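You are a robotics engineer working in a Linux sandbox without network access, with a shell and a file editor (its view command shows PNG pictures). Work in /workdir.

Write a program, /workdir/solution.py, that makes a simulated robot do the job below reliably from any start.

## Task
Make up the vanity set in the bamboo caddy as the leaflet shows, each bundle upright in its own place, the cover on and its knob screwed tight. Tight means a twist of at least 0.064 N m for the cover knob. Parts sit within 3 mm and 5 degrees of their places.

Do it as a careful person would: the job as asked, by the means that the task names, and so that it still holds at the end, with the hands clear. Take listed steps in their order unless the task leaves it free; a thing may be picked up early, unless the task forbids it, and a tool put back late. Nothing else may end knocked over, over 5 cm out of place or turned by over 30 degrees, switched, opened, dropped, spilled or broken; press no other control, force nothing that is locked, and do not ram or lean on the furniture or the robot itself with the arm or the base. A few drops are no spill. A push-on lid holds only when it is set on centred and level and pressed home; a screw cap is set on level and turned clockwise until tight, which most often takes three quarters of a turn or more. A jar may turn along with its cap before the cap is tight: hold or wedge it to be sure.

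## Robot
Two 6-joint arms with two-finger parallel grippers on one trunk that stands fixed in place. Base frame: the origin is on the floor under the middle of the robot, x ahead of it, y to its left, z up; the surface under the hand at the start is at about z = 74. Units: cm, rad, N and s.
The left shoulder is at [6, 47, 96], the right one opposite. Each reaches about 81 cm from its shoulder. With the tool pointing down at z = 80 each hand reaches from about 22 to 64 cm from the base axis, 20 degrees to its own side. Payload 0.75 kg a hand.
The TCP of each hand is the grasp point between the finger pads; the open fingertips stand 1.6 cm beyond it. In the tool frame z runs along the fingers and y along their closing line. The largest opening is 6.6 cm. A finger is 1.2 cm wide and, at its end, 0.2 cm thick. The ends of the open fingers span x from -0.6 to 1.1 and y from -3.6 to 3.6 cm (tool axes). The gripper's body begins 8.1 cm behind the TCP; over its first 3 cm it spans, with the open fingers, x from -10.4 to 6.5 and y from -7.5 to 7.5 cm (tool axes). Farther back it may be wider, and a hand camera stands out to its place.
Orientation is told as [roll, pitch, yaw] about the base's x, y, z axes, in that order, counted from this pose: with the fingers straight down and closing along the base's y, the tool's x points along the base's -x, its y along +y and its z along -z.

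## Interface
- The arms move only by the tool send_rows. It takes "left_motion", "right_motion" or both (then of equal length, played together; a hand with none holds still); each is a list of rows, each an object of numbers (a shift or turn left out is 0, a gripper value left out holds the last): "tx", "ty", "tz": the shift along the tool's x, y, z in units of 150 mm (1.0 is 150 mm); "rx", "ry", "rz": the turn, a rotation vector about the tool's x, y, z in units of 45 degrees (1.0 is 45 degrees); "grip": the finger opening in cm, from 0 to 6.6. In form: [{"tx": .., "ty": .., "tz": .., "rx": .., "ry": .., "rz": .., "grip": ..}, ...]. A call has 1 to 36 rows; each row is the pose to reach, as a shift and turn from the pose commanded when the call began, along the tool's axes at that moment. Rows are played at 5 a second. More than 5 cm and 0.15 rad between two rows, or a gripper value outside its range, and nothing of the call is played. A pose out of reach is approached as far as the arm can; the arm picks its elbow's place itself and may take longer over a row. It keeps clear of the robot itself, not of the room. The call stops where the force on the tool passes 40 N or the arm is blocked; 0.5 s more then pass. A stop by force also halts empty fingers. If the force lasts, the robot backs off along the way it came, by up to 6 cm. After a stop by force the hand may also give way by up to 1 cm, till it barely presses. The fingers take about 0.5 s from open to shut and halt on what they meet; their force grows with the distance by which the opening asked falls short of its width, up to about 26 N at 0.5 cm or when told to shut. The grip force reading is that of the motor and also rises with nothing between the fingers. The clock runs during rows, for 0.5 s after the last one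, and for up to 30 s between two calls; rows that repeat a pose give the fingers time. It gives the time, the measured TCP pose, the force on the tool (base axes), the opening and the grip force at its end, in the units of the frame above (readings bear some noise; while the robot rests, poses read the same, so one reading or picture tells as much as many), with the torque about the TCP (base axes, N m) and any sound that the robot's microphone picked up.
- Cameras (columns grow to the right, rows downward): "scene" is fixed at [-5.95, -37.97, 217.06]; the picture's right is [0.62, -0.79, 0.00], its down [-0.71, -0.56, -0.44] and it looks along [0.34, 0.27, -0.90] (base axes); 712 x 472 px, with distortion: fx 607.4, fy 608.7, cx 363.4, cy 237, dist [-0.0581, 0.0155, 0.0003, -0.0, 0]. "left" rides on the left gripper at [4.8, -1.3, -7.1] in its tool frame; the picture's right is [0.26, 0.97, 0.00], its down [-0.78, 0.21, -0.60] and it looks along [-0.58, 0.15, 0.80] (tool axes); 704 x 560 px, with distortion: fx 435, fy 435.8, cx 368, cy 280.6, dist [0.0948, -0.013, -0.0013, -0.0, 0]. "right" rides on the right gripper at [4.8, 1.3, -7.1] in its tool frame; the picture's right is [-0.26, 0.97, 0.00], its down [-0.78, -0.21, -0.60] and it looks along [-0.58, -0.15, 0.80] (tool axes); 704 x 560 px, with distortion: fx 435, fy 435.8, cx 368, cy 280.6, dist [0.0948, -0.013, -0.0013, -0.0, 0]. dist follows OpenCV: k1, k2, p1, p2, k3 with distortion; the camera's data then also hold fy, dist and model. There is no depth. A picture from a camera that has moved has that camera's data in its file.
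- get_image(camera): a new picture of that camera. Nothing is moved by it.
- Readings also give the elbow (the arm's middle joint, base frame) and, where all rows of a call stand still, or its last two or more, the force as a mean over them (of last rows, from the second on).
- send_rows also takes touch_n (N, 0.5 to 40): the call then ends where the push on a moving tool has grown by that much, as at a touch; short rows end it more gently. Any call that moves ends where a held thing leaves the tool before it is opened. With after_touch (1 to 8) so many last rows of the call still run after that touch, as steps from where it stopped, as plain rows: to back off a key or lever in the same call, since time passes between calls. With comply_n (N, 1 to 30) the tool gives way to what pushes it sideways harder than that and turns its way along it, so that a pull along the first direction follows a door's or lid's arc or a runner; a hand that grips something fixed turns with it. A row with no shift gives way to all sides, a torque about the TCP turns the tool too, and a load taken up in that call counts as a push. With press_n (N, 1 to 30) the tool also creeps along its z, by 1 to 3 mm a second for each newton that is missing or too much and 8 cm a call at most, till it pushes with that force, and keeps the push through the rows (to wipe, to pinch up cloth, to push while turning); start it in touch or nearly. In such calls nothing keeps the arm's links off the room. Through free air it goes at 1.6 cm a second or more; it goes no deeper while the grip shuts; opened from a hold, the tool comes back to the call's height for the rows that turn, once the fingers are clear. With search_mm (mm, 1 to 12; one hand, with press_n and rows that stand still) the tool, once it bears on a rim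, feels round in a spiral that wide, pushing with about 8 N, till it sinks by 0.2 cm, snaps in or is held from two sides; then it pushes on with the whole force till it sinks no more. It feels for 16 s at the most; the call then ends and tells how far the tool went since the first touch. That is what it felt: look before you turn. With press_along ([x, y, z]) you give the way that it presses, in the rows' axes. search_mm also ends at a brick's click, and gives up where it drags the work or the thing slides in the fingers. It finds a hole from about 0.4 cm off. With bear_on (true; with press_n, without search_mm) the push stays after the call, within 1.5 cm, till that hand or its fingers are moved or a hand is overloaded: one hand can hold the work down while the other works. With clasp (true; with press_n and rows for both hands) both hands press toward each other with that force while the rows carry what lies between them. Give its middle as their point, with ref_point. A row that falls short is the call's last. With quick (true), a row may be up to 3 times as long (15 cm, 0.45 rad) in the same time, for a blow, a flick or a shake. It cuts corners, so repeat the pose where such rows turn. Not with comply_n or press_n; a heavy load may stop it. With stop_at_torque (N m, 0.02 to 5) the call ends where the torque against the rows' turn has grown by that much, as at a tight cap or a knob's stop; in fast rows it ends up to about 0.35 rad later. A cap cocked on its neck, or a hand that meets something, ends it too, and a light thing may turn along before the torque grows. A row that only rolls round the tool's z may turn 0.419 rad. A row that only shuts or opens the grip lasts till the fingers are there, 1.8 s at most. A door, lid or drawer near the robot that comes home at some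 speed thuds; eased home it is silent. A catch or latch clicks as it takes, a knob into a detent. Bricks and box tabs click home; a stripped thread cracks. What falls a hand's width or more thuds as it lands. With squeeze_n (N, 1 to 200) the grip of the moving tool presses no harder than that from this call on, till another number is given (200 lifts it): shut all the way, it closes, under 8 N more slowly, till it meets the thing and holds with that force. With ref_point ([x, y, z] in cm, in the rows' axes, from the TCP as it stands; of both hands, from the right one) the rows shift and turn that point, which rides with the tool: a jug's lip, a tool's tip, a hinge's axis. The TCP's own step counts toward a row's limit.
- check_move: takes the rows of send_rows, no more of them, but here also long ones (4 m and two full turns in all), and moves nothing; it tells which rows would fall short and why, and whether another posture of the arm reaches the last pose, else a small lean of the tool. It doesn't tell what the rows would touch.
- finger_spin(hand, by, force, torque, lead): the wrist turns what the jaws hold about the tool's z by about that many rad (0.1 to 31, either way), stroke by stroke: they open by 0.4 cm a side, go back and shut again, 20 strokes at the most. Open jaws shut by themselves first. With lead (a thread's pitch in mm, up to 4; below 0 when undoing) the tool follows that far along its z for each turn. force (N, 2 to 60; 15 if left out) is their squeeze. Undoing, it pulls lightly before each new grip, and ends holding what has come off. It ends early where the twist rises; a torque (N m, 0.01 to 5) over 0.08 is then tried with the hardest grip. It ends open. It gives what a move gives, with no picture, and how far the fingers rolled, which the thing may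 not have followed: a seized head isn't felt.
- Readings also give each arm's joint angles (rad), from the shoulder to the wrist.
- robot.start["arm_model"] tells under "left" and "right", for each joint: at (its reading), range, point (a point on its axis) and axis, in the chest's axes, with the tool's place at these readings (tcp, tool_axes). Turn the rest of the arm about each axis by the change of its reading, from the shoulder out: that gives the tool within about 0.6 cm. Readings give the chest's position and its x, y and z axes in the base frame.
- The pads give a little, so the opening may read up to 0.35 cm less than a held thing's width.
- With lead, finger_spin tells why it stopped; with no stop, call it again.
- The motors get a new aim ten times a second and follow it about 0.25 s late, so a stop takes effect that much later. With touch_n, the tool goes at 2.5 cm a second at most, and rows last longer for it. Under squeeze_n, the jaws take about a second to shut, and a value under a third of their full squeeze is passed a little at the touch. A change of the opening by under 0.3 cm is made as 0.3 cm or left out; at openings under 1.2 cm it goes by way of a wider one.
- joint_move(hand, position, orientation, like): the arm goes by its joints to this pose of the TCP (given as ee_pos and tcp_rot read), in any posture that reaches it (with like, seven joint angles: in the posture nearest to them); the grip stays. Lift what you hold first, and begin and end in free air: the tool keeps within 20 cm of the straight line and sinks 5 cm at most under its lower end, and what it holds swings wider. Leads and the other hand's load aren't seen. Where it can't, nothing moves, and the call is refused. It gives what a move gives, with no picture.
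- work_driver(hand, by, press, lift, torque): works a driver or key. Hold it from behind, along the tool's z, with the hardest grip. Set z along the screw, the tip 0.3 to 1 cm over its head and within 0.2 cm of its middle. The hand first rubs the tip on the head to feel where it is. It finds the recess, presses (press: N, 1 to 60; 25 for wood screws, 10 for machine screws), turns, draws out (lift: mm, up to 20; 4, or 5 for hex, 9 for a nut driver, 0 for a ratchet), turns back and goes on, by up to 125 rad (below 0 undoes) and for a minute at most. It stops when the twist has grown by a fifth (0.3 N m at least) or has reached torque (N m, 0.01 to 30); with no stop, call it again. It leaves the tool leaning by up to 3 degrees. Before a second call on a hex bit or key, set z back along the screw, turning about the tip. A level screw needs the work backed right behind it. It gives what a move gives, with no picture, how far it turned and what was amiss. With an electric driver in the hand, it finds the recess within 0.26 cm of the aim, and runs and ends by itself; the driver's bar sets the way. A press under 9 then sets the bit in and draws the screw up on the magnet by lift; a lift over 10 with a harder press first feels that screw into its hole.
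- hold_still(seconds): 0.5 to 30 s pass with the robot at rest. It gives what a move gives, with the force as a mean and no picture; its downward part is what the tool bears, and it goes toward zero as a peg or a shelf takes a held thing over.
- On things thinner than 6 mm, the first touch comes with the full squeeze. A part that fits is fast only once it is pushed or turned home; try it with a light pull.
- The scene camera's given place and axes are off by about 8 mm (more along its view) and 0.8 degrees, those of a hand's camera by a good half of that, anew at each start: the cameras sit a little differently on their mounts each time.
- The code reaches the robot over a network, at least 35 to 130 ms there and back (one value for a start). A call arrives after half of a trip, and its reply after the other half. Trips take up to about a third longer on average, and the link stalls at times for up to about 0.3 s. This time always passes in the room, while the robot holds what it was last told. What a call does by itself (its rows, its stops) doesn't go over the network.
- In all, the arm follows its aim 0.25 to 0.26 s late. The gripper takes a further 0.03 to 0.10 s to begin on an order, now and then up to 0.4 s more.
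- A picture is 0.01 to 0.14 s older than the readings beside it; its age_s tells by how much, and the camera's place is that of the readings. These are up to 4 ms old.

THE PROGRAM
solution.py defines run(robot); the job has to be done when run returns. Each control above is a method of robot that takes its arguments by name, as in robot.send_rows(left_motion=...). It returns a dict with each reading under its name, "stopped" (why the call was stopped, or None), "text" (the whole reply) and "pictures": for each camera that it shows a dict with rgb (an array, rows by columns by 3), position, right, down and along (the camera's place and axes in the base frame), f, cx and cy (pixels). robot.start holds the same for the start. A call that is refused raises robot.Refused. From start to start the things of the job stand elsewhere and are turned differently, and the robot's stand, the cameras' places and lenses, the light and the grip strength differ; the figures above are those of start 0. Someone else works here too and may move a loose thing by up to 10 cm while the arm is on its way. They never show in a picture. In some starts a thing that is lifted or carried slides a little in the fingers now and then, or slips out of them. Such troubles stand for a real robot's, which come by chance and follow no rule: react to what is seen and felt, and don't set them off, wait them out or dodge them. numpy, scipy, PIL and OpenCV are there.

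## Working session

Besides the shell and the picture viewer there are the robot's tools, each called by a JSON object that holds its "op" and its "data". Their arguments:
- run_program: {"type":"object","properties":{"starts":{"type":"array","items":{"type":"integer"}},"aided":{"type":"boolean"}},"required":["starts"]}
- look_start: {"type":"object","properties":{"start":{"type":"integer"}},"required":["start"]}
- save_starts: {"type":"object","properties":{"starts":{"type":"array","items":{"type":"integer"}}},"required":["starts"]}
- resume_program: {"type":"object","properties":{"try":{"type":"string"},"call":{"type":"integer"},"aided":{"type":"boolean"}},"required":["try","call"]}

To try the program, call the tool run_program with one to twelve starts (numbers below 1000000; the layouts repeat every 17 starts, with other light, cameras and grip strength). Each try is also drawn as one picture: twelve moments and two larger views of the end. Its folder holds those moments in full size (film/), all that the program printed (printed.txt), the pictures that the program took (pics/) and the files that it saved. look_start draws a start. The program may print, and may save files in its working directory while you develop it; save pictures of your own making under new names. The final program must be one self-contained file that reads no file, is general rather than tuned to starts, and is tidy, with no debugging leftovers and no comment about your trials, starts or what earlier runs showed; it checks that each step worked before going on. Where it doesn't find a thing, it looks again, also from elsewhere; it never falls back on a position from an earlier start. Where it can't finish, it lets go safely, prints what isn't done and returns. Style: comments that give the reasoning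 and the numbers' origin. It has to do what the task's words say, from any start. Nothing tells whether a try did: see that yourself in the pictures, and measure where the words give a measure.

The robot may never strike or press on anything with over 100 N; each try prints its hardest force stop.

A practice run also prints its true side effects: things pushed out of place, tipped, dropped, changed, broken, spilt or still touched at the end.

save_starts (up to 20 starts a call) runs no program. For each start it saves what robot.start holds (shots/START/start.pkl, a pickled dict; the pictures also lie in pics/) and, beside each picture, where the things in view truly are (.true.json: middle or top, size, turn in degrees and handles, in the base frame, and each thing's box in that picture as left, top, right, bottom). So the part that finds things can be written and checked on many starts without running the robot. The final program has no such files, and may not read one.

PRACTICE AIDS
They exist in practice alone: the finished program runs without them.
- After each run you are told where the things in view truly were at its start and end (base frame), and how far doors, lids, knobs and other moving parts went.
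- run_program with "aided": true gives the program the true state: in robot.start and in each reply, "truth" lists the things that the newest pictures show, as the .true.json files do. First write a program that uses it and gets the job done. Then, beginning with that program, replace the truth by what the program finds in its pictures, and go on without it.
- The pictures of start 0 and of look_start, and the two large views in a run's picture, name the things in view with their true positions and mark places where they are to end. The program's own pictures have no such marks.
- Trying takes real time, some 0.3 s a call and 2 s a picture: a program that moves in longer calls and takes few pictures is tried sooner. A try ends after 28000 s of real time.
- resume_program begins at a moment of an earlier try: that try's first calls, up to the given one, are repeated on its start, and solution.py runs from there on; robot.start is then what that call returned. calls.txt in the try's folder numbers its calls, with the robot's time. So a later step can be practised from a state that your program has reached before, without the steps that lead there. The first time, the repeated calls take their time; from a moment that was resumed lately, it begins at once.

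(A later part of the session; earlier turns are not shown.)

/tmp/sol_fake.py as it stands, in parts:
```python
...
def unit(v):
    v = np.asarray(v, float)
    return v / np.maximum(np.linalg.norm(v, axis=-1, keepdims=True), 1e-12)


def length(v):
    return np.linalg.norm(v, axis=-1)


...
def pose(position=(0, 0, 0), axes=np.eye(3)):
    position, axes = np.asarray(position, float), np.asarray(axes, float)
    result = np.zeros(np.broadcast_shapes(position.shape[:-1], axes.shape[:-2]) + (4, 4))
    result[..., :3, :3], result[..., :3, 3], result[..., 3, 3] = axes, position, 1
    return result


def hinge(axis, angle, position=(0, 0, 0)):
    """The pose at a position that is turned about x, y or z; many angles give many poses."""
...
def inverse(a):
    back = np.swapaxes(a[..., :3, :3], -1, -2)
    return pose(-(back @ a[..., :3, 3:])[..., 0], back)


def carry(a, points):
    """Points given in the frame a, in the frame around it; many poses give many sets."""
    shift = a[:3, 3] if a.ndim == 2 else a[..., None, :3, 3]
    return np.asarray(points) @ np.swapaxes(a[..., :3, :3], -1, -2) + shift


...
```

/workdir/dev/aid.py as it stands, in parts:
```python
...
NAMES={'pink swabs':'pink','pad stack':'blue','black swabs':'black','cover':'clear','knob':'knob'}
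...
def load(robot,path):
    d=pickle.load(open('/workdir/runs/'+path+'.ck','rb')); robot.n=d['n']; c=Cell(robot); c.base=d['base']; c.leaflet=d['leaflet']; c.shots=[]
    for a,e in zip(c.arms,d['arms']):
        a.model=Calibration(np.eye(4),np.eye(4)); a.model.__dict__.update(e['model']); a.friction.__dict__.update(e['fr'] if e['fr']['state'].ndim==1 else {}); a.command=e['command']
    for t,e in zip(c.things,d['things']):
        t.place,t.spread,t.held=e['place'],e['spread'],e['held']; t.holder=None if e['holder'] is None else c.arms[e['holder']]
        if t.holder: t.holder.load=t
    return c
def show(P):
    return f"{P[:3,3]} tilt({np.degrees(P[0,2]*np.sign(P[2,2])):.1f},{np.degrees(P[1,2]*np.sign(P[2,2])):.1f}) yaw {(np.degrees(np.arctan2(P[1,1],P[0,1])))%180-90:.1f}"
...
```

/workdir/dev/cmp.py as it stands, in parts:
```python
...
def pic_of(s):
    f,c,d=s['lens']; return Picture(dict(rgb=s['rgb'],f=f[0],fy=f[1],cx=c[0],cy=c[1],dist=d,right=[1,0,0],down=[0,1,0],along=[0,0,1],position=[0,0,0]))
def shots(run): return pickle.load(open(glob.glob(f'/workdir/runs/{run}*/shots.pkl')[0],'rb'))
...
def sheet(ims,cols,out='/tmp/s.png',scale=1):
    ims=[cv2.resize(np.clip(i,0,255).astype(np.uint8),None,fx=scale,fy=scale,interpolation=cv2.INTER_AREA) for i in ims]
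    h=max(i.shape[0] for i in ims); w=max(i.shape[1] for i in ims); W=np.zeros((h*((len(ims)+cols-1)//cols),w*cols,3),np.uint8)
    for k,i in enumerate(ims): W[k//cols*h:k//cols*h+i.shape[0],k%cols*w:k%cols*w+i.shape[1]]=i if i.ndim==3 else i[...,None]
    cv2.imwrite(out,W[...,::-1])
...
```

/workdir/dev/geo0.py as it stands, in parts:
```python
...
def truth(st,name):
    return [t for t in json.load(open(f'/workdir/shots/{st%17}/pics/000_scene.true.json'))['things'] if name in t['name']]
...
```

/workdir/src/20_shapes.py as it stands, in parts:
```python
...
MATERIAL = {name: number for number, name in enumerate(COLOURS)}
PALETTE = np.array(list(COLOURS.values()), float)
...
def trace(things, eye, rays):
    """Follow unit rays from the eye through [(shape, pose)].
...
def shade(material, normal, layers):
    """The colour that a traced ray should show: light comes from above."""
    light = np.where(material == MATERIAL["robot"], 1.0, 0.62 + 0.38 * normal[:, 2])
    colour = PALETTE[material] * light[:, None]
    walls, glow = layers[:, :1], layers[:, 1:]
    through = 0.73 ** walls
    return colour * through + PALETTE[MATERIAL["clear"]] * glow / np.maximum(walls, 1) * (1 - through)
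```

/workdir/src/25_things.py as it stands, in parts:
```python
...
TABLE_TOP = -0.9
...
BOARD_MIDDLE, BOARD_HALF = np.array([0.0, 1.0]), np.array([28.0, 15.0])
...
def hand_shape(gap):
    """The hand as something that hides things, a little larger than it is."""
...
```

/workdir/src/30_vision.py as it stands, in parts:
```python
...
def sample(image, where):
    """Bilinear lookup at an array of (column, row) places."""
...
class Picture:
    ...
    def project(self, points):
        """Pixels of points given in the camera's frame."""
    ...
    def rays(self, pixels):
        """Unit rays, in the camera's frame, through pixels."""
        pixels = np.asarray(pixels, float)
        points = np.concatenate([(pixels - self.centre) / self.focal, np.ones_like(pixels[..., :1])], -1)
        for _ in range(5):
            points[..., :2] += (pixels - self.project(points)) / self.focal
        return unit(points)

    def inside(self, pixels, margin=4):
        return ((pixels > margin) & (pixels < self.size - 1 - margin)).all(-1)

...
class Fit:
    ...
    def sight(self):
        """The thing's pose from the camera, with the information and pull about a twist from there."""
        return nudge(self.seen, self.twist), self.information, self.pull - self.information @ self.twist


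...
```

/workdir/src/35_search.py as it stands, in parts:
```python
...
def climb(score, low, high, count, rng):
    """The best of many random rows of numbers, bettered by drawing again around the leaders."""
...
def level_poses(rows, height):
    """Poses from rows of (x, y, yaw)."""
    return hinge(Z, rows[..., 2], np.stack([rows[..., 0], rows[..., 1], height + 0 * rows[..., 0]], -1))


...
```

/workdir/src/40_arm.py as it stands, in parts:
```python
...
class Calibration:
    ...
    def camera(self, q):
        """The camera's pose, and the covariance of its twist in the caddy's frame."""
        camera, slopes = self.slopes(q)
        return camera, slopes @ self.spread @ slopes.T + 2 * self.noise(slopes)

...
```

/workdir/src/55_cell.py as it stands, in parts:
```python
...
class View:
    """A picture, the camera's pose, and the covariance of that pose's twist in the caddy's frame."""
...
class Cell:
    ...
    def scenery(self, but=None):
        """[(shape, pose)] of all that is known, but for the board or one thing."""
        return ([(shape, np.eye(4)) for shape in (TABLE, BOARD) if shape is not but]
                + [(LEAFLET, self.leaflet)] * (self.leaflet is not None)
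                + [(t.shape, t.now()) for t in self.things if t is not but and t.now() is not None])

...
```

{"op": "run_program", "data": {"starts": [3,9,13,14,15,16], "aided": true}}

```text
start 3: the program ran to its end; ended at 73 s after 34 calls; force stops 0; side effects: none; picture: runs/018_start3/film.png
truly, at the start (base frame, cm): divider middle [49.2, -13.7, 78.5], turned -87.0 degrees; divider middle [49.6, -19.7, 78.5], turned -87.0 degrees; pink swab bundle middle [30.6, 12.2, 78.6], turned 175.0 degrees; blue banded pad stack middle [57.4, 17.7, 78.3], turned 51.0 degrees; black swab bundle middle [46.4, 17.7, 78.6], turned -122.0 degrees; clear cover middle [53.9, 1.6, 78.3], turned -87.0 degrees; cover knob middle [31.9, -15.0, 76.2], turned 95.0 degrees; bamboo caddy middle [43.4, 1.0, 76.9], turned -87.0 degrees; vanity set kitting board middle [44.4, 1.0, 75.2], turned -87.0 degrees
truly, at the end (base frame, cm): divider middle [49.2, -13.7, 78.5], turned -87.0 degrees; divider middle [49.6, -19.7, 78.5], turned -87.0 degrees; pink swab bundle middle [30.6, 12.2, 78.6], turned 175.0 degrees; blue banded pad stack middle [57.4, 17.7, 78.3], turned 51.0 degrees; black swab bundle middle [46.4, 17.7, 78.6], turned -122.0 degrees; clear cover middle [53.9, 1.6, 78.3], turned -87.0 degrees; cover knob middle [31.9, -15.0, 76.2], turned 95.0 degrees
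[0.7  0.72 0.86 0.64 0.84 0.74 0.94 0.68 0.8  0.78 0.89 0.84 0.86 0.85 0.79]
leaflet [ 1.98 30.73 13.15] tilt(9.8,-48.0) yaw 11.9 real 98.62154722213745
CHECKPOINT surveyed call 34

start 9: the program ran to its end; ended at 81 s after 34 calls; force stops 0; side effects: none; picture: runs/018_start9/film.png
truly, at the start (base frame, cm): divider middle [55.9, -20.7, 78.5], turned -91.0 degrees; divider middle [55.8, -26.7, 78.5], turned -91.0 degrees; pink swab bundle middle [42.0, 1.2, 78.6], turned -118.0 degrees; blue banded pad stack middle [62.8, 12.1, 78.3], turned -87.0 degrees; black swab bundle middle [54.2, 20.5, 78.6], turned -91.0 degrees; clear cover middle [61.0, -9.5, 78.3], turned 99.0 degrees; cover knob middle [45.5, -17.3, 76.2], turned 13.0 degrees; bamboo caddy middle [51.2, -5.6, 76.9], turned -91.0 degrees; vanity set kitting board middle [52.2, -5.7, 75.2], turned -91.0 degrees
truly, at the end (base frame, cm): divider middle [55.9, -20.7, 78.5], turned -91.0 degrees; divider middle [55.8, -26.7, 78.5], turned -91.0 degrees; pink swab bundle middle [42.0, 1.2, 78.6], turned -118.0 degrees; blue banded pad stack middle [62.8, 12.1, 78.3], turned -87.0 degrees; black swab bundle middle [54.2, 20.5, 78.6], turned -91.0 degrees; clear cover middle [61.0, -9.5, 78.3], turned 99.0 degrees; cover knob middle [45.5, -17.3, 76.2], turned 13.0 degrees
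[0.7  0.87 0.82 0.81 0.83 0.79 0.74 0.74 0.81 0.87 0.88 0.84 0.94 0.82 0.93]
leaflet [ 0.23 34.42 13.42] tilt(-7.1,-48.8) yaw -8.4 real 98.13650894165039
CHECKPOINT surveyed call 34

start 13: the program ran to its end; ended at 78 s after 35 calls; force stops 0; side effects: none; picture: runs/018_start13/film.png
truly, at the start (base frame, cm): divider middle [46.1, -7.8, 78.5], turned -93.0 degrees; divider middle [45.8, -13.8, 78.5], turned -93.0 degrees; pink swab bundle middle [43.5, 25.8, 78.6], turned 172.0 degrees; blue banded pad stack middle [53.6, 19.9, 78.3], turned 100.0 degrees; black swab bundle middle [29.7, 21.5, 78.6], turned -13.0 degrees; clear cover middle [56.8, -9.7, 78.3], turned 62.0 degrees; cover knob middle [34.1, 10.9, 76.2], turned 180.0 degrees; bamboo caddy middle [41.8, 7.4, 76.9], turned -93.0 degrees; vanity set kitting board middle [42.8, 7.3, 75.2], turned -93.0 degrees
truly, at the end (base frame, cm): divider middle [46.1, -7.8, 78.5], turned -93.0 degrees; divider middle [45.8, -13.8, 78.5], turned -93.0 degrees; pink swab bundle middle [43.5, 25.8, 78.6], turned 172.0 degrees; blue banded pad stack middle [53.6, 19.9, 78.3], turned 100.0 degrees; black swab bundle middle [29.7, 21.5, 78.6], turned -13.0 degrees; clear cover middle [56.8, -9.7, 78.3], turned 62.0 degrees; cover knob middle [34.1, 10.9, 76.2], turned 180.0 degrees
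[0.72 0.86 0.86 0.8  0.85 0.79 0.86 0.82 0.77 0.73 0.94 0.81 0.88 0.85 0.87]
leaflet [-2.21 33.05 13.29] tilt(-3.8,-49.1) yaw -3.8 real 97.39310383796692
CHECKPOINT surveyed call 35

start 14: the program ran to its end; ended at 84 s after 35 calls; force stops 0; side effects: none; picture: runs/018_start14/film.png
truly, at the start (base frame, cm): divider middle [44.7, -6.6, 78.5], turned -87.0 degrees; divider middle [45.0, -12.6, 78.5], turned -87.0 degrees; pink swab bundle middle [39.6, 29.0, 78.6], turned -53.0 degrees; blue banded pad stack middle [61.0, 9.1, 75.8], turned -83.0 degrees; black swab bundle middle [29.7, 24.4, 78.6], turned 107.0 degrees; clear cover middle [49.4, 8.7, 78.3], turned -87.0 degrees; cover knob middle [38.2, -8.1, 76.2], turned -106.0 degrees; bamboo caddy middle [38.9, 8.1, 76.9], turned -87.0 degrees; vanity set kitting board middle [39.9, 8.2, 75.2], turned -87.0 degrees
truly, at the end (base frame, cm): divider middle [44.7, -6.6, 78.5], turned -87.0 degrees; divider middle [45.0, -12.6, 78.5], turned -87.0 degrees; pink swab bundle middle [39.6, 29.0, 78.6], turned -53.0 degrees; blue banded pad stack middle [61.0, 9.1, 75.8], turned -83.0 degrees; black swab bundle middle [29.7, 24.4, 78.6], turned 107.0 degrees; clear cover middle [49.4, 8.7, 78.3], turned -87.0 degrees; cover knob middle [38.2, -8.1, 76.2], turned -106.0 degrees; bamboo caddy middle [38.9, 8.1, 76.9], turned -87.0 degrees
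[0.76 0.74 0.79 0.81 0.88 0.74 0.85 0.76 0.78 0.86 0.83 0.85 0.79 0.81 0.89]
leaflet [ 2.55 34.1  12.97] tilt(-1.4,-48.9) yaw -2.3 real 105.80636382102966
CHECKPOINT surveyed call 35

start 15: the program ran to its end; ended at 83 s after 34 calls; force stops 0; side effects: none; picture: runs/018_start15/film.png
truly, at the start (base frame, cm): divider middle [44.9, -10.2, 78.5], turned -95.0 degrees; divider middle [44.4, -16.1, 78.5], turned -95.0 degrees; pink swab bundle middle [39.2, 28.0, 78.6], turned 125.0 degrees; blue banded pad stack middle [57.5, 18.0, 78.3], turned 56.0 degrees; black swab bundle middle [28.0, -2.1, 78.6], turned 149.0 degrees; clear cover middle [51.8, 4.3, 78.3], turned -95.0 degrees; cover knob middle [38.6, -11.1, 76.2], turned 171.0 degrees; bamboo caddy middle [41.4, 5.2, 76.9], turned -95.0 degrees; vanity set kitting board middle [42.4, 5.2, 75.2], turned -95.0 degrees; vanity set leaflet middle [76.3, -6.2, 87.3], turned -112.0 degrees
truly, at the end (base frame, cm): divider middle [44.9, -10.2, 78.5], turned -95.0 degrees; divider middle [44.4, -16.1, 78.5], turned -95.0 degrees; pink swab bundle middle [39.2, 28.0, 78.6], turned 125.0 degrees; blue banded pad stack middle [57.5, 18.0, 78.3], turned 56.0 degrees; black swab bundle middle [28.0, -2.1, 78.6], turned 149.0 degrees; clear cover middle [51.8, 4.3, 78.3], turned -95.0 degrees; cover knob middle [38.6, -11.1, 76.2], turned 171.0 degrees
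[0.73 0.83 0.84 0.65 0.79 0.66 0.88 0.92 0.83 0.81 0.9  0.87 0.88 0.84 0.81]
leaflet [ 7.44 33.79 13.07] tilt(-13.9,-47.2) yaw -16.3 real 107.37677478790283
CHECKPOINT surveyed call 34

start 16: the program ran to its end; ended at 80 s after 35 calls; force stops 0; side effects: none; picture: runs/018_start16/film.png
truly, at the start (base frame, cm): divider middle [47.7, -15.9, 78.5], turned -88.0 degrees; divider middle [47.9, -21.9, 78.5], turned -88.0 degrees; pink swab bundle middle [45.4, 13.4, 78.6], turned 73.0 degrees; blue banded pad stack middle [55.4, 13.3, 78.3], turned -99.0 degrees; black swab bundle middle [31.8, 15.0, 78.6], turned -109.0 degrees; clear cover middle [58.0, -5.9, 78.3], turned -82.0 degrees; cover knob middle [23.8, -17.0, 75.3], turned 61.0 degrees; bamboo caddy middle [42.2, -1.1, 76.9], turned -88.0 degrees; vanity set kitting board middle [43.2, -1.0, 75.2], turned -88.0 degrees
truly, at the end (base frame, cm): divider middle [47.7, -15.9, 78.5], turned -88.0 degrees; divider middle [47.9, -21.9, 78.5], turned -88.0 degrees; pink swab bundle middle [45.4, 13.4, 78.6], turned 73.0 degrees; blue banded pad stack middle [55.4, 13.3, 78.3], turned -99.0 degrees; black swab bundle middle [31.8, 15.0, 78.6], turned -109.0 degrees; clear cover middle [58.0, -5.9, 78.3], turned -82.0 degrees; cover knob middle [23.8, -17.0, 75.3], turned 61.0 degrees
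[0.66 0.8  0.81 0.8  0.88 0.83 0.88 0.87 0.78 0.86 0.77 0.86 0.96 0.75 0.81]
leaflet [-10.31  33.62  13.27] tilt(8.9,-48.3) yaw 12.2 real 101.55351185798645
CHECKPOINT surveyed call 35
```

```bash
cd /workdir && export OMP_NUM_THREADS=1 OPENBLAS_NUM_THREADS=1 && cat >> dev/cmp.py <<'EOF'
def surveyed(st):
    d=sorted(glob.glob(f'/workdir/runs/01[678]_start{st}/shots.pkl'))[-1]; S=pickle.load(open(d,'rb'))
    class R: start=pickle.load(open(f'/workdir/shots/{st}/start.pkl','rb'))
    c=load(R,d.split('runs/')[1].replace('shots.pkl','surveyed')); V=[]
    for s in S:
        v=View(pic_of(s),s['camera'],s['spread'],[(hand_shape(g),t) for g,t in zip(s['gaps'],s['tools'])]); v.arm=s['side'] and c.arms[s['side']=='right']; v.gaps=s['gaps']; V.append(v)
    T=json.load(open(f'/workdir/shots/{st}/pics/000_scene.true.json'))['things']; cad=[t for t in T if 'caddy' in t['name']][0]
    B=inverse(hinge(Z,np.radians(cad['yaw']),[*cad['centre'][:2],74.9])); truth={}
    for t in c.things[2:]:
        u=[u for u in T if NAMES[t.name] in u['name']][0]
        truth[t.name]=B@hinge(Z,np.radians(u['yaw']),np.array(u['centre'])-(0,0,.5*(t is c.cover)))@(hinge(X,np.radians(u['tilt'])) if t is c.cover else hinge(Y,np.radians(u['tilt'])))
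    return c,V,truth
EOF
cat > /tmp/a.py <<'EOF'
import sys; sys.path.insert(0,'/workdir/dev')
from cmp import *
ims=[]
for st in (0,5,6,8,11,13,16):
    c,V,T=surveyed(st)
    for name,k,r in (('cover',4,10),('knob',2,3.5),('black swabs',1,6),('pad stack',1,6),('pink swabs',1,6)):
        o=[]
        for v in V:
            p=carry(inverse(v.camera),T[name][:3,3]); px=v.picture.project(p)
            if p[2]>5 and v.picture.inside(px,40) and trace(v.hands,v.camera[:3,3],unit(T[name][None,:3,3]-v.camera[:3,3]))[0][0]>100: o.append((length(p),v,px,p))
        o.sort(key=lambda x:x[0]); o=[o[i] for i in np.linspace(0,len(o)-1,k+1).astype(int)[:k]]
        for d,v,px,p in o:
            s=r*v.picture.focal[0]/p[2]; g=np.stack(np.meshgrid(np.linspace(-s,s,165),np.linspace(-s,s,165)),-1)+px
            ims.append(sample(v.picture.rgb,g)*130/np.percentile(v.picture.rgb,75))
sheet(ims,9)
EOF
python3 /tmp/a.py
```

```text
(no output)
```

View /tmp/s.png

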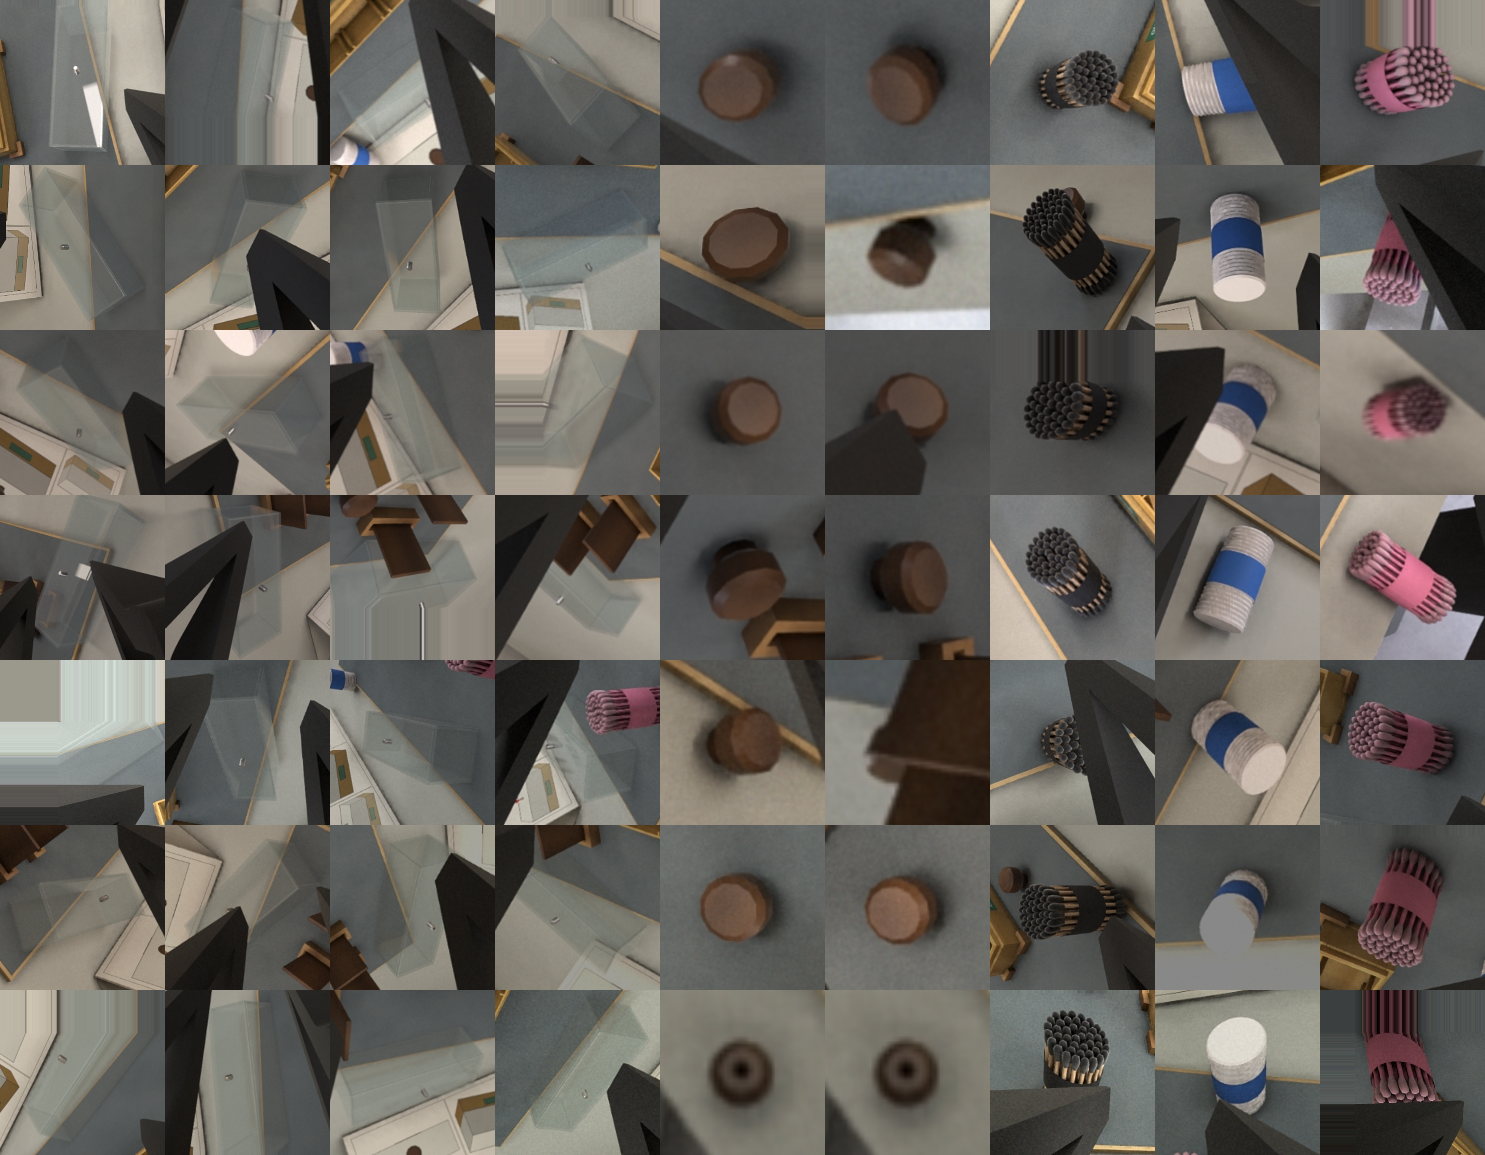

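```bash
cd /workdir && export OMP_NUM_THREADS=1 OPENBLAS_NUM_THREADS=1 && cat > /tmp/a.py <<'EOF'
import sys; sys.path.insert(0,'/workdir/dev')
from cmp import *
ims=[]
for st,idx in ((6,(0,6,13)),(8,(0,12,9)),(13,(0,12,13)),(7,(0,6,13))):
    c,V,T=surveyed(st)
    for i in idx:
        v=V[i]; pic=v.picture; small=cv2.resize(pic.smooth,None,fx=.5,fy=.5,interpolation=cv2.INTER_AREA)
        px=np.stack(np.meshgrid(np.arange(small.shape[1]),np.arange(small.shape[0])),-1)*2+.5
        d,m,n,l,o=trace(c.scenery()+v.hands,v.camera[:3,3],pic.rays(px).reshape(-1,3)@v.camera[:3,:3].T); m=m.reshape(px.shape[:2])
        L=np.log(cv2.GaussianBlur(small,(0,0),1)+3); R=np.zeros_like(L)
        for k in ('mat','table','paper'):
            w=m==MATERIAL[k]
            if w.sum()>50: R[w]=L[w]-np.median(L[w],0)
        if st==6 or st==13:
            for k in ('mat','table','paper'): print(st,i,k,np.median(small[m==MATERIAL[k]],0),end=' ')
            print()
        ims+=[small*130/np.percentile(small,75),128+R.mean(-1)*250,128+(R[...,1]-R[...,0])*1500]
sheet(ims,6,scale=.72)
EOF
python3 /tmp/a.py
```

```text
6 0 mat [92.26 91.3  88.37] 6 0 table [129.17 117.31 104.9 ] 6 0 paper [196.06 180.35 164.7 ] 
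6 6 mat [94.2  93.88 92.21] 6 6 table [164.28 154.01 141.35] 6 6 paper [198.42 184.62 170.44] 
6 13 mat [89.78 89.68 88.12] 6 13 table [134.84 126.02 116.08] 6 13 paper [166.88 154.82 142.09] 
13 0 mat [112.44 108.12 101.07] 13 0 table [178.95 159.19 135.63] 13 0 paper [235.92 212.37 185.11] 
13 12 mat [111.   110.48 105.87] 13 12 table [188.62 177.34 158.96] 13 12 paper [251.34 234.71 208.08] 
13 13 mat [110.59 110.27 106.33] 13 13 table [200.98 180.66 156.73] 13 13 paper [245.84 228.35 201.49] 
```

View /tmp/s.png

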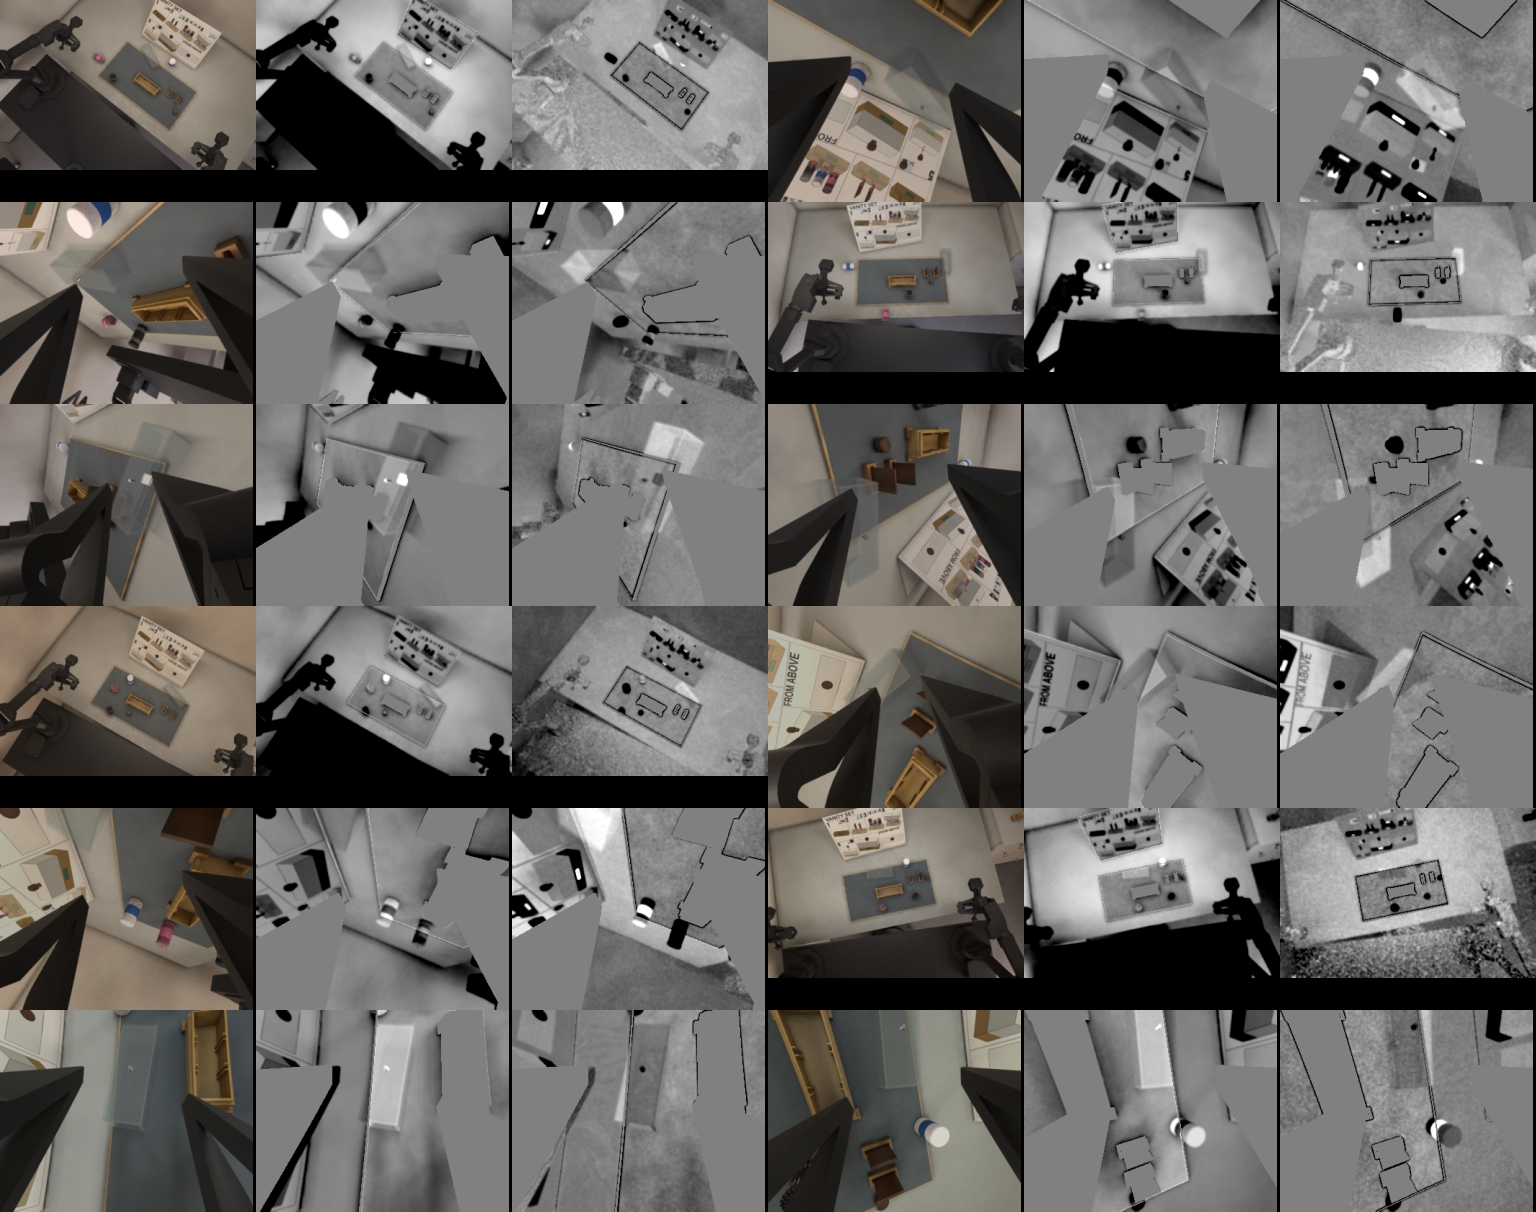

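```bash
cd /workdir && export OMP_NUM_THREADS=1 OPENBLAS_NUM_THREADS=1 && cat >> src/35_search.py <<'EOF'


def level_at(points):
    """The height of the mat or the table under points."""
    return np.where((np.abs(points[..., :2] - BOARD_MIDDLE) < BOARD_HALF).all(-1), 0.0, TABLE_TOP)


class Cues:
    """A small copy of a view: where it shows a thing's colours instead of the known scenery's."""

    def __init__(self, view, scenery, shape):
        picture = view.picture
        self.view, self.step = view, 3 if view.arm else 2
        pixels = np.stack(np.meshgrid(*(np.arange(0, size, self.step) for size in picture.size)), -1)
        colour = np.log(sample(cv2.blur(picture.smooth, (self.step, self.step)), pixels) + 3)
        rays = picture.rays(pixels).reshape(-1, 3) @ view.camera[:3, :3].T
        depth, material, normal, layers, _ = trace(scenery + view.hands, view.camera[:3, 3], rays)
        expected = np.log(shade(material, normal, layers) + 3).reshape(colour.shape)
        material = material.reshape(colour.shape[:2])
        self.depth = np.float32(np.where(material == MATERIAL["robot"], 0, depth.reshape(material.shape)))
        # The mat sets the white balance. The table's and the paper's own tints are taken as they show.
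        near = depth.reshape(material.shape) < (depth[material.ravel() != MATERIAL["robot"]].min() + 45)
        for number, name in enumerate(("mat", "table", "paper")):
            part = (material == MATERIAL[name]) & near
            if part.sum() > 150:
                cast = np.median((colour - expected)[part], 0)
                if not hasattr(self, "balanced"):
                    self.balanced = colour = colour - cast
                else:
                    expected[material == MATERIAL[name]] += cast
        rest = colour - expected
        kinds = {solid.material for solid in shape.solids}
        if MATERIAL["clear"] in kinds:
            # Clear plastic lightens the mat by about a quarter, and tints light things green by 6 %.
            lighter, greener = rest.mean(-1) / 0.25, (rest[..., 1] - rest[..., 0]) / 0.06
            pale = (material == MATERIAL["table"]) | (material == MATERIAL["paper"])
            cue = np.where(pale, greener, lighter * (material == MATERIAL["mat"])) * (hue_gap(rest) < 0.12)
            self.depth[~pale & (material != MATERIAL["mat"])] = 0
        else:
            fore = np.min([oddness(colour - np.log(PALETTE[kind] + 3), 0.09, 0.6, 0.35) for kind in kinds], 0)
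            cue = (np.minimum(oddness(rest, 0.05, 0.25, 0.2), 3) - fore) / 1.5
        self.cue = np.float32(np.clip(cue, 0, 1))

    def at(self, points):
        """The cue at points in space, and whether each is in sight."""
        local = carry(np.float32(inverse(self.view.camera)), points)
        pixels = self.view.picture.project(local)
        cue, depth = sample(np.dstack([self.cue, self.depth]), pixels / self.step).T
        seen = self.view.picture.inside(pixels, 0) & (local[:, 2] > 5) & (length(local) < depth)
        return cue * seen, seen


def hue_gap(difference):
    return length(difference - difference.mean(-1, keepdims=True))


def oddness(difference, hue, darker, lighter):
    """How far a difference of log colours lies beyond what tint, shade and light explain."""
    light = difference.mean(-1)
    return np.hypot(hue_gap(difference) / hue, np.maximum(np.maximum(-darker - light, light - lighter), 0) / 0.1)


class Hull:
    """For each cell of the space over the table, the share of views that show a thing's colours there."""

    CELL = 0.6

    def __init__(self, thing, cues, low, high):
        self.low = np.array(low, float)
        grid = np.stack(np.meshgrid(*(np.arange(a, b, self.CELL, dtype=np.float32) for a, b in zip(low, high)),
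                                    indexing="ij"), -1)
        votes, voters = np.sum([c.at(grid.reshape(-1, 3)) for c in cues], 0)
        self.share = np.pad((votes / (voters + 0.7)).reshape(grid.shape[:3]), 1)
        skin = thing.skin()
        skin = skin[np.random.default_rng(0).permutation(len(skin))[:48]]
        self.inner, self.outer = skin * (1 - 0.45 / np.maximum(thing.half, 0.6)), skin * (1 + 0.9 / thing.half)

    def score(self, places):
        """How much more the thing's colours show just inside it than just outside."""
        shares = []
        for points in (self.inner, self.outer):
            index = np.rint((carry(places, points) - self.low) / self.CELL + 1).astype(int)
            shares.append(self.share[tuple(np.moveaxis(np.clip(index, 0, np.array(self.share.shape) - 1), -1, 0))].mean(-1))
        return shares[0] - shares[1]
EOF
cat > /tmp/a.py <<'EOF'
import sys; sys.path.insert(0,'/workdir/dev')
from cmp import *
def rests_of(t):
    up=[pose((0,0,t.half[2]))]
    if t.kind=='cover': return up
    lie=[hinge(Y,np.pi/2,(0,0,t.half[0]))]
    return up+lie+([hinge(Y,np.pi,(0,0,t.half[2]))] if t.kind=='knob' else [])
ims=[]
for st in map(int,sys.argv[1:]):
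    c,V,T=surveyed(st); out=f'{st:2d}'; t0=time.time()
    for t in c.bundles+[c.knob,c.cover]:
        cues=[Cues(v,c.scenery(t),t.shape) for v in V]; t1=time.time()
        H=Hull(t,cues,(-42,-26,-.7),(42,28,8.5)); t2=time.time(); res=[]
        for r in rests_of(t):
            f=lambda rows: level_poses(rows,level_at(rows))@r
            row,s=climb(lambda rows:H.score(f(rows)),(-40,-24,0),(40,26,6.28),12000,c.rng); res.append((s,f(row)))
        s,P=max(res,key=lambda x:x[0]); t.place=P
        out+=f' | {t.name[:4]} '+'/'.join('%.2f'%x[0] for x in res)+' e%.1f a%.0f'%(length(P[:3,3]-T[t.name][:3,3]),np.degrees(np.arccos(min(1,abs(P[:3,0 if t is c.cover else 2]@T[t.name][:3,0 if t is c.cover else 2])))))
        ims.append(H.share[:,::-1,1:9].mean(2).T*255)
    print(out,'%.1f %.1f %.1f'%(time.time()-t0,t2-t1,time.time()-t2),flush=True)
sheet(ims,10,f'/tmp/s{sys.argv[1]}.png')
EOF
(python3 /tmp/a.py 0 1 2 3 4 5 6 7 8 > /tmp/o1 & python3 /tmp/a.py 9 10 11 12 13 14 15 16 > /tmp/o2; wait); cat /tmp/o1 /tmp/o2
```

```text
 0 | pink 0.65/0.43 e0.2 a0 | pad  0.32/0.32 e1.2 a80 | blac 0.64/0.46 e0.2 a0 | knob 0.65/0.64/0.65 e0.1 a0 | cove 0.29 e0.6 a1 7.4 0.3 0.1
 1 | pink 0.67/0.38 e0.3 a0 | pad  0.23/0.36 e1.0 a90 | blac 0.65/0.38 e0.3 a0 | knob 0.55/0.54/0.54 e0.2 a0 | cove 0.26 e1.5 a15 7.4 0.3 0.1
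 2 | pink 0.66/0.39 e0.3 a0 | pad  0.63/0.39 e0.3 a0 | blac 0.68/0.36 e0.2 a0 | knob 0.52/0.52/0.52 e0.3 a90 | cove 0.42 e0.6 a1 7.6 0.3 0.1
 3 | pink 0.68/0.42 e0.1 a0 | pad  0.47/0.32 e0.3 a0 | blac 0.67/0.48 e0.4 a0 | knob 0.54/0.49/0.54 e0.5 a0 | cove 0.40 e1.0 a0 7.6 0.3 0.1
 4 | pink 0.62/0.39 e0.2 a0 | pad  0.56/0.35 e0.3 a0 | blac 0.57/0.59 e30.7 a90 | knob 0.59/0.56/0.59 e0.1 a0 | cove 0.28 e2.0 a20 7.4 0.2 0.1
 5 | pink 0.63/0.38 e0.1 a0 | pad  0.53/0.36 e0.4 a0 | blac 0.61/0.50 e0.4 a0 | knob 0.48/0.50/0.47 e0.5 a90 | cove 0.25 e7.0 a31 7.5 0.3 0.1
 6 | pink 0.35/0.68 e0.2 a90 | pad  0.37/0.31 e0.5 a0 | blac 0.58/0.42 e0.2 a0 | knob 0.45/0.46/0.46 e29.6 a90 | cove 0.27 e2.0 a8 7.1 0.2 0.1
 7 | pink 0.64/0.42 e0.4 a0 | pad  0.44/0.31 e0.4 a0 | blac 0.64/0.45 e0.1 a0 | knob 0.59/0.57/0.59 e0.3 a0 | cove 0.31 e0.2 a1 7.3 0.3 0.1
 8 | pink 0.39/0.69 e0.4 a88 | pad  0.31/0.47 e0.2 a85 | blac 0.60/0.45 e0.1 a0 | knob 0.56/0.56/0.56 e0.1 a0 | cove 0.32 e1.9 a4 7.4 0.3 0.1
 9 | pink 0.69/0.39 e0.1 a0 | pad  0.60/0.44 e0.2 a0 | blac 0.66/0.48 e0.2 a0 | knob 0.56/0.56/0.56 e0.2 a0 | cove 0.34 e0.4 a1 7.6 0.3 0.1
10 | pink 0.41/0.67 e0.2 a86 | pad  0.36/0.27 e0.2 a0 | blac 0.57/0.52 e0.5 a0 | knob 0.52/0.53/0.53 e0.2 a90 | cove 0.29 e2.6 a11 7.8 0.3 0.1
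11 | pink 0.61/0.38 e0.2 a0 | pad  0.39/0.25 e0.5 a0 | blac 0.61/0.45 e0.2 a0 | knob 0.56/0.59/0.57 e0.4 a90 | cove 0.27 e0.3 a0 7.8 0.3 0.1
12 | pink 0.44/0.62 e0.3 a84 | pad  0.27/0.31 e2.1 a90 | blac 0.63/0.57 e0.2 a0 | knob 0.58/0.61/0.59 e0.3 a90 | cove 0.24 e1.5 a7 7.4 0.3 0.1
13 | pink 0.69/0.45 e0.3 a0 | pad  0.50/0.40 e0.1 a0 | blac 0.54/0.50 e0.4 a0 | knob 0.60/0.56/0.59 e0.1 a0 | cove 0.22 e0.1 a1 7.7 0.3 0.1
14 | pink 0.69/0.42 e0.1 a0 | pad  0.27/0.36 e1.4 a85 | blac 0.54/0.56 e26.8 a90 | knob 0.59/0.57/0.60 e0.1 a0 | cove 0.33 e1.7 a0 7.6 0.3 0.1
15 | pink 0.69/0.43 e0.4 a0 | pad  0.44/0.27 e0.3 a0 | blac 0.47/0.47 e31.8 a90 | knob 0.61/0.59/0.61 e0.6 a0 | cove 0.32 e1.8 a0 7.8 0.3 0.1
16 | pink 0.65/0.46 e0.2 a0 | pad  0.51/0.36 e0.2 a0 | blac 0.63/0.52 e0.2 a0 | knob 0.48/0.45/0.48 e0.1 a0 | cove 0.20 e1.2 a2 7.4 0.3 0.1
```

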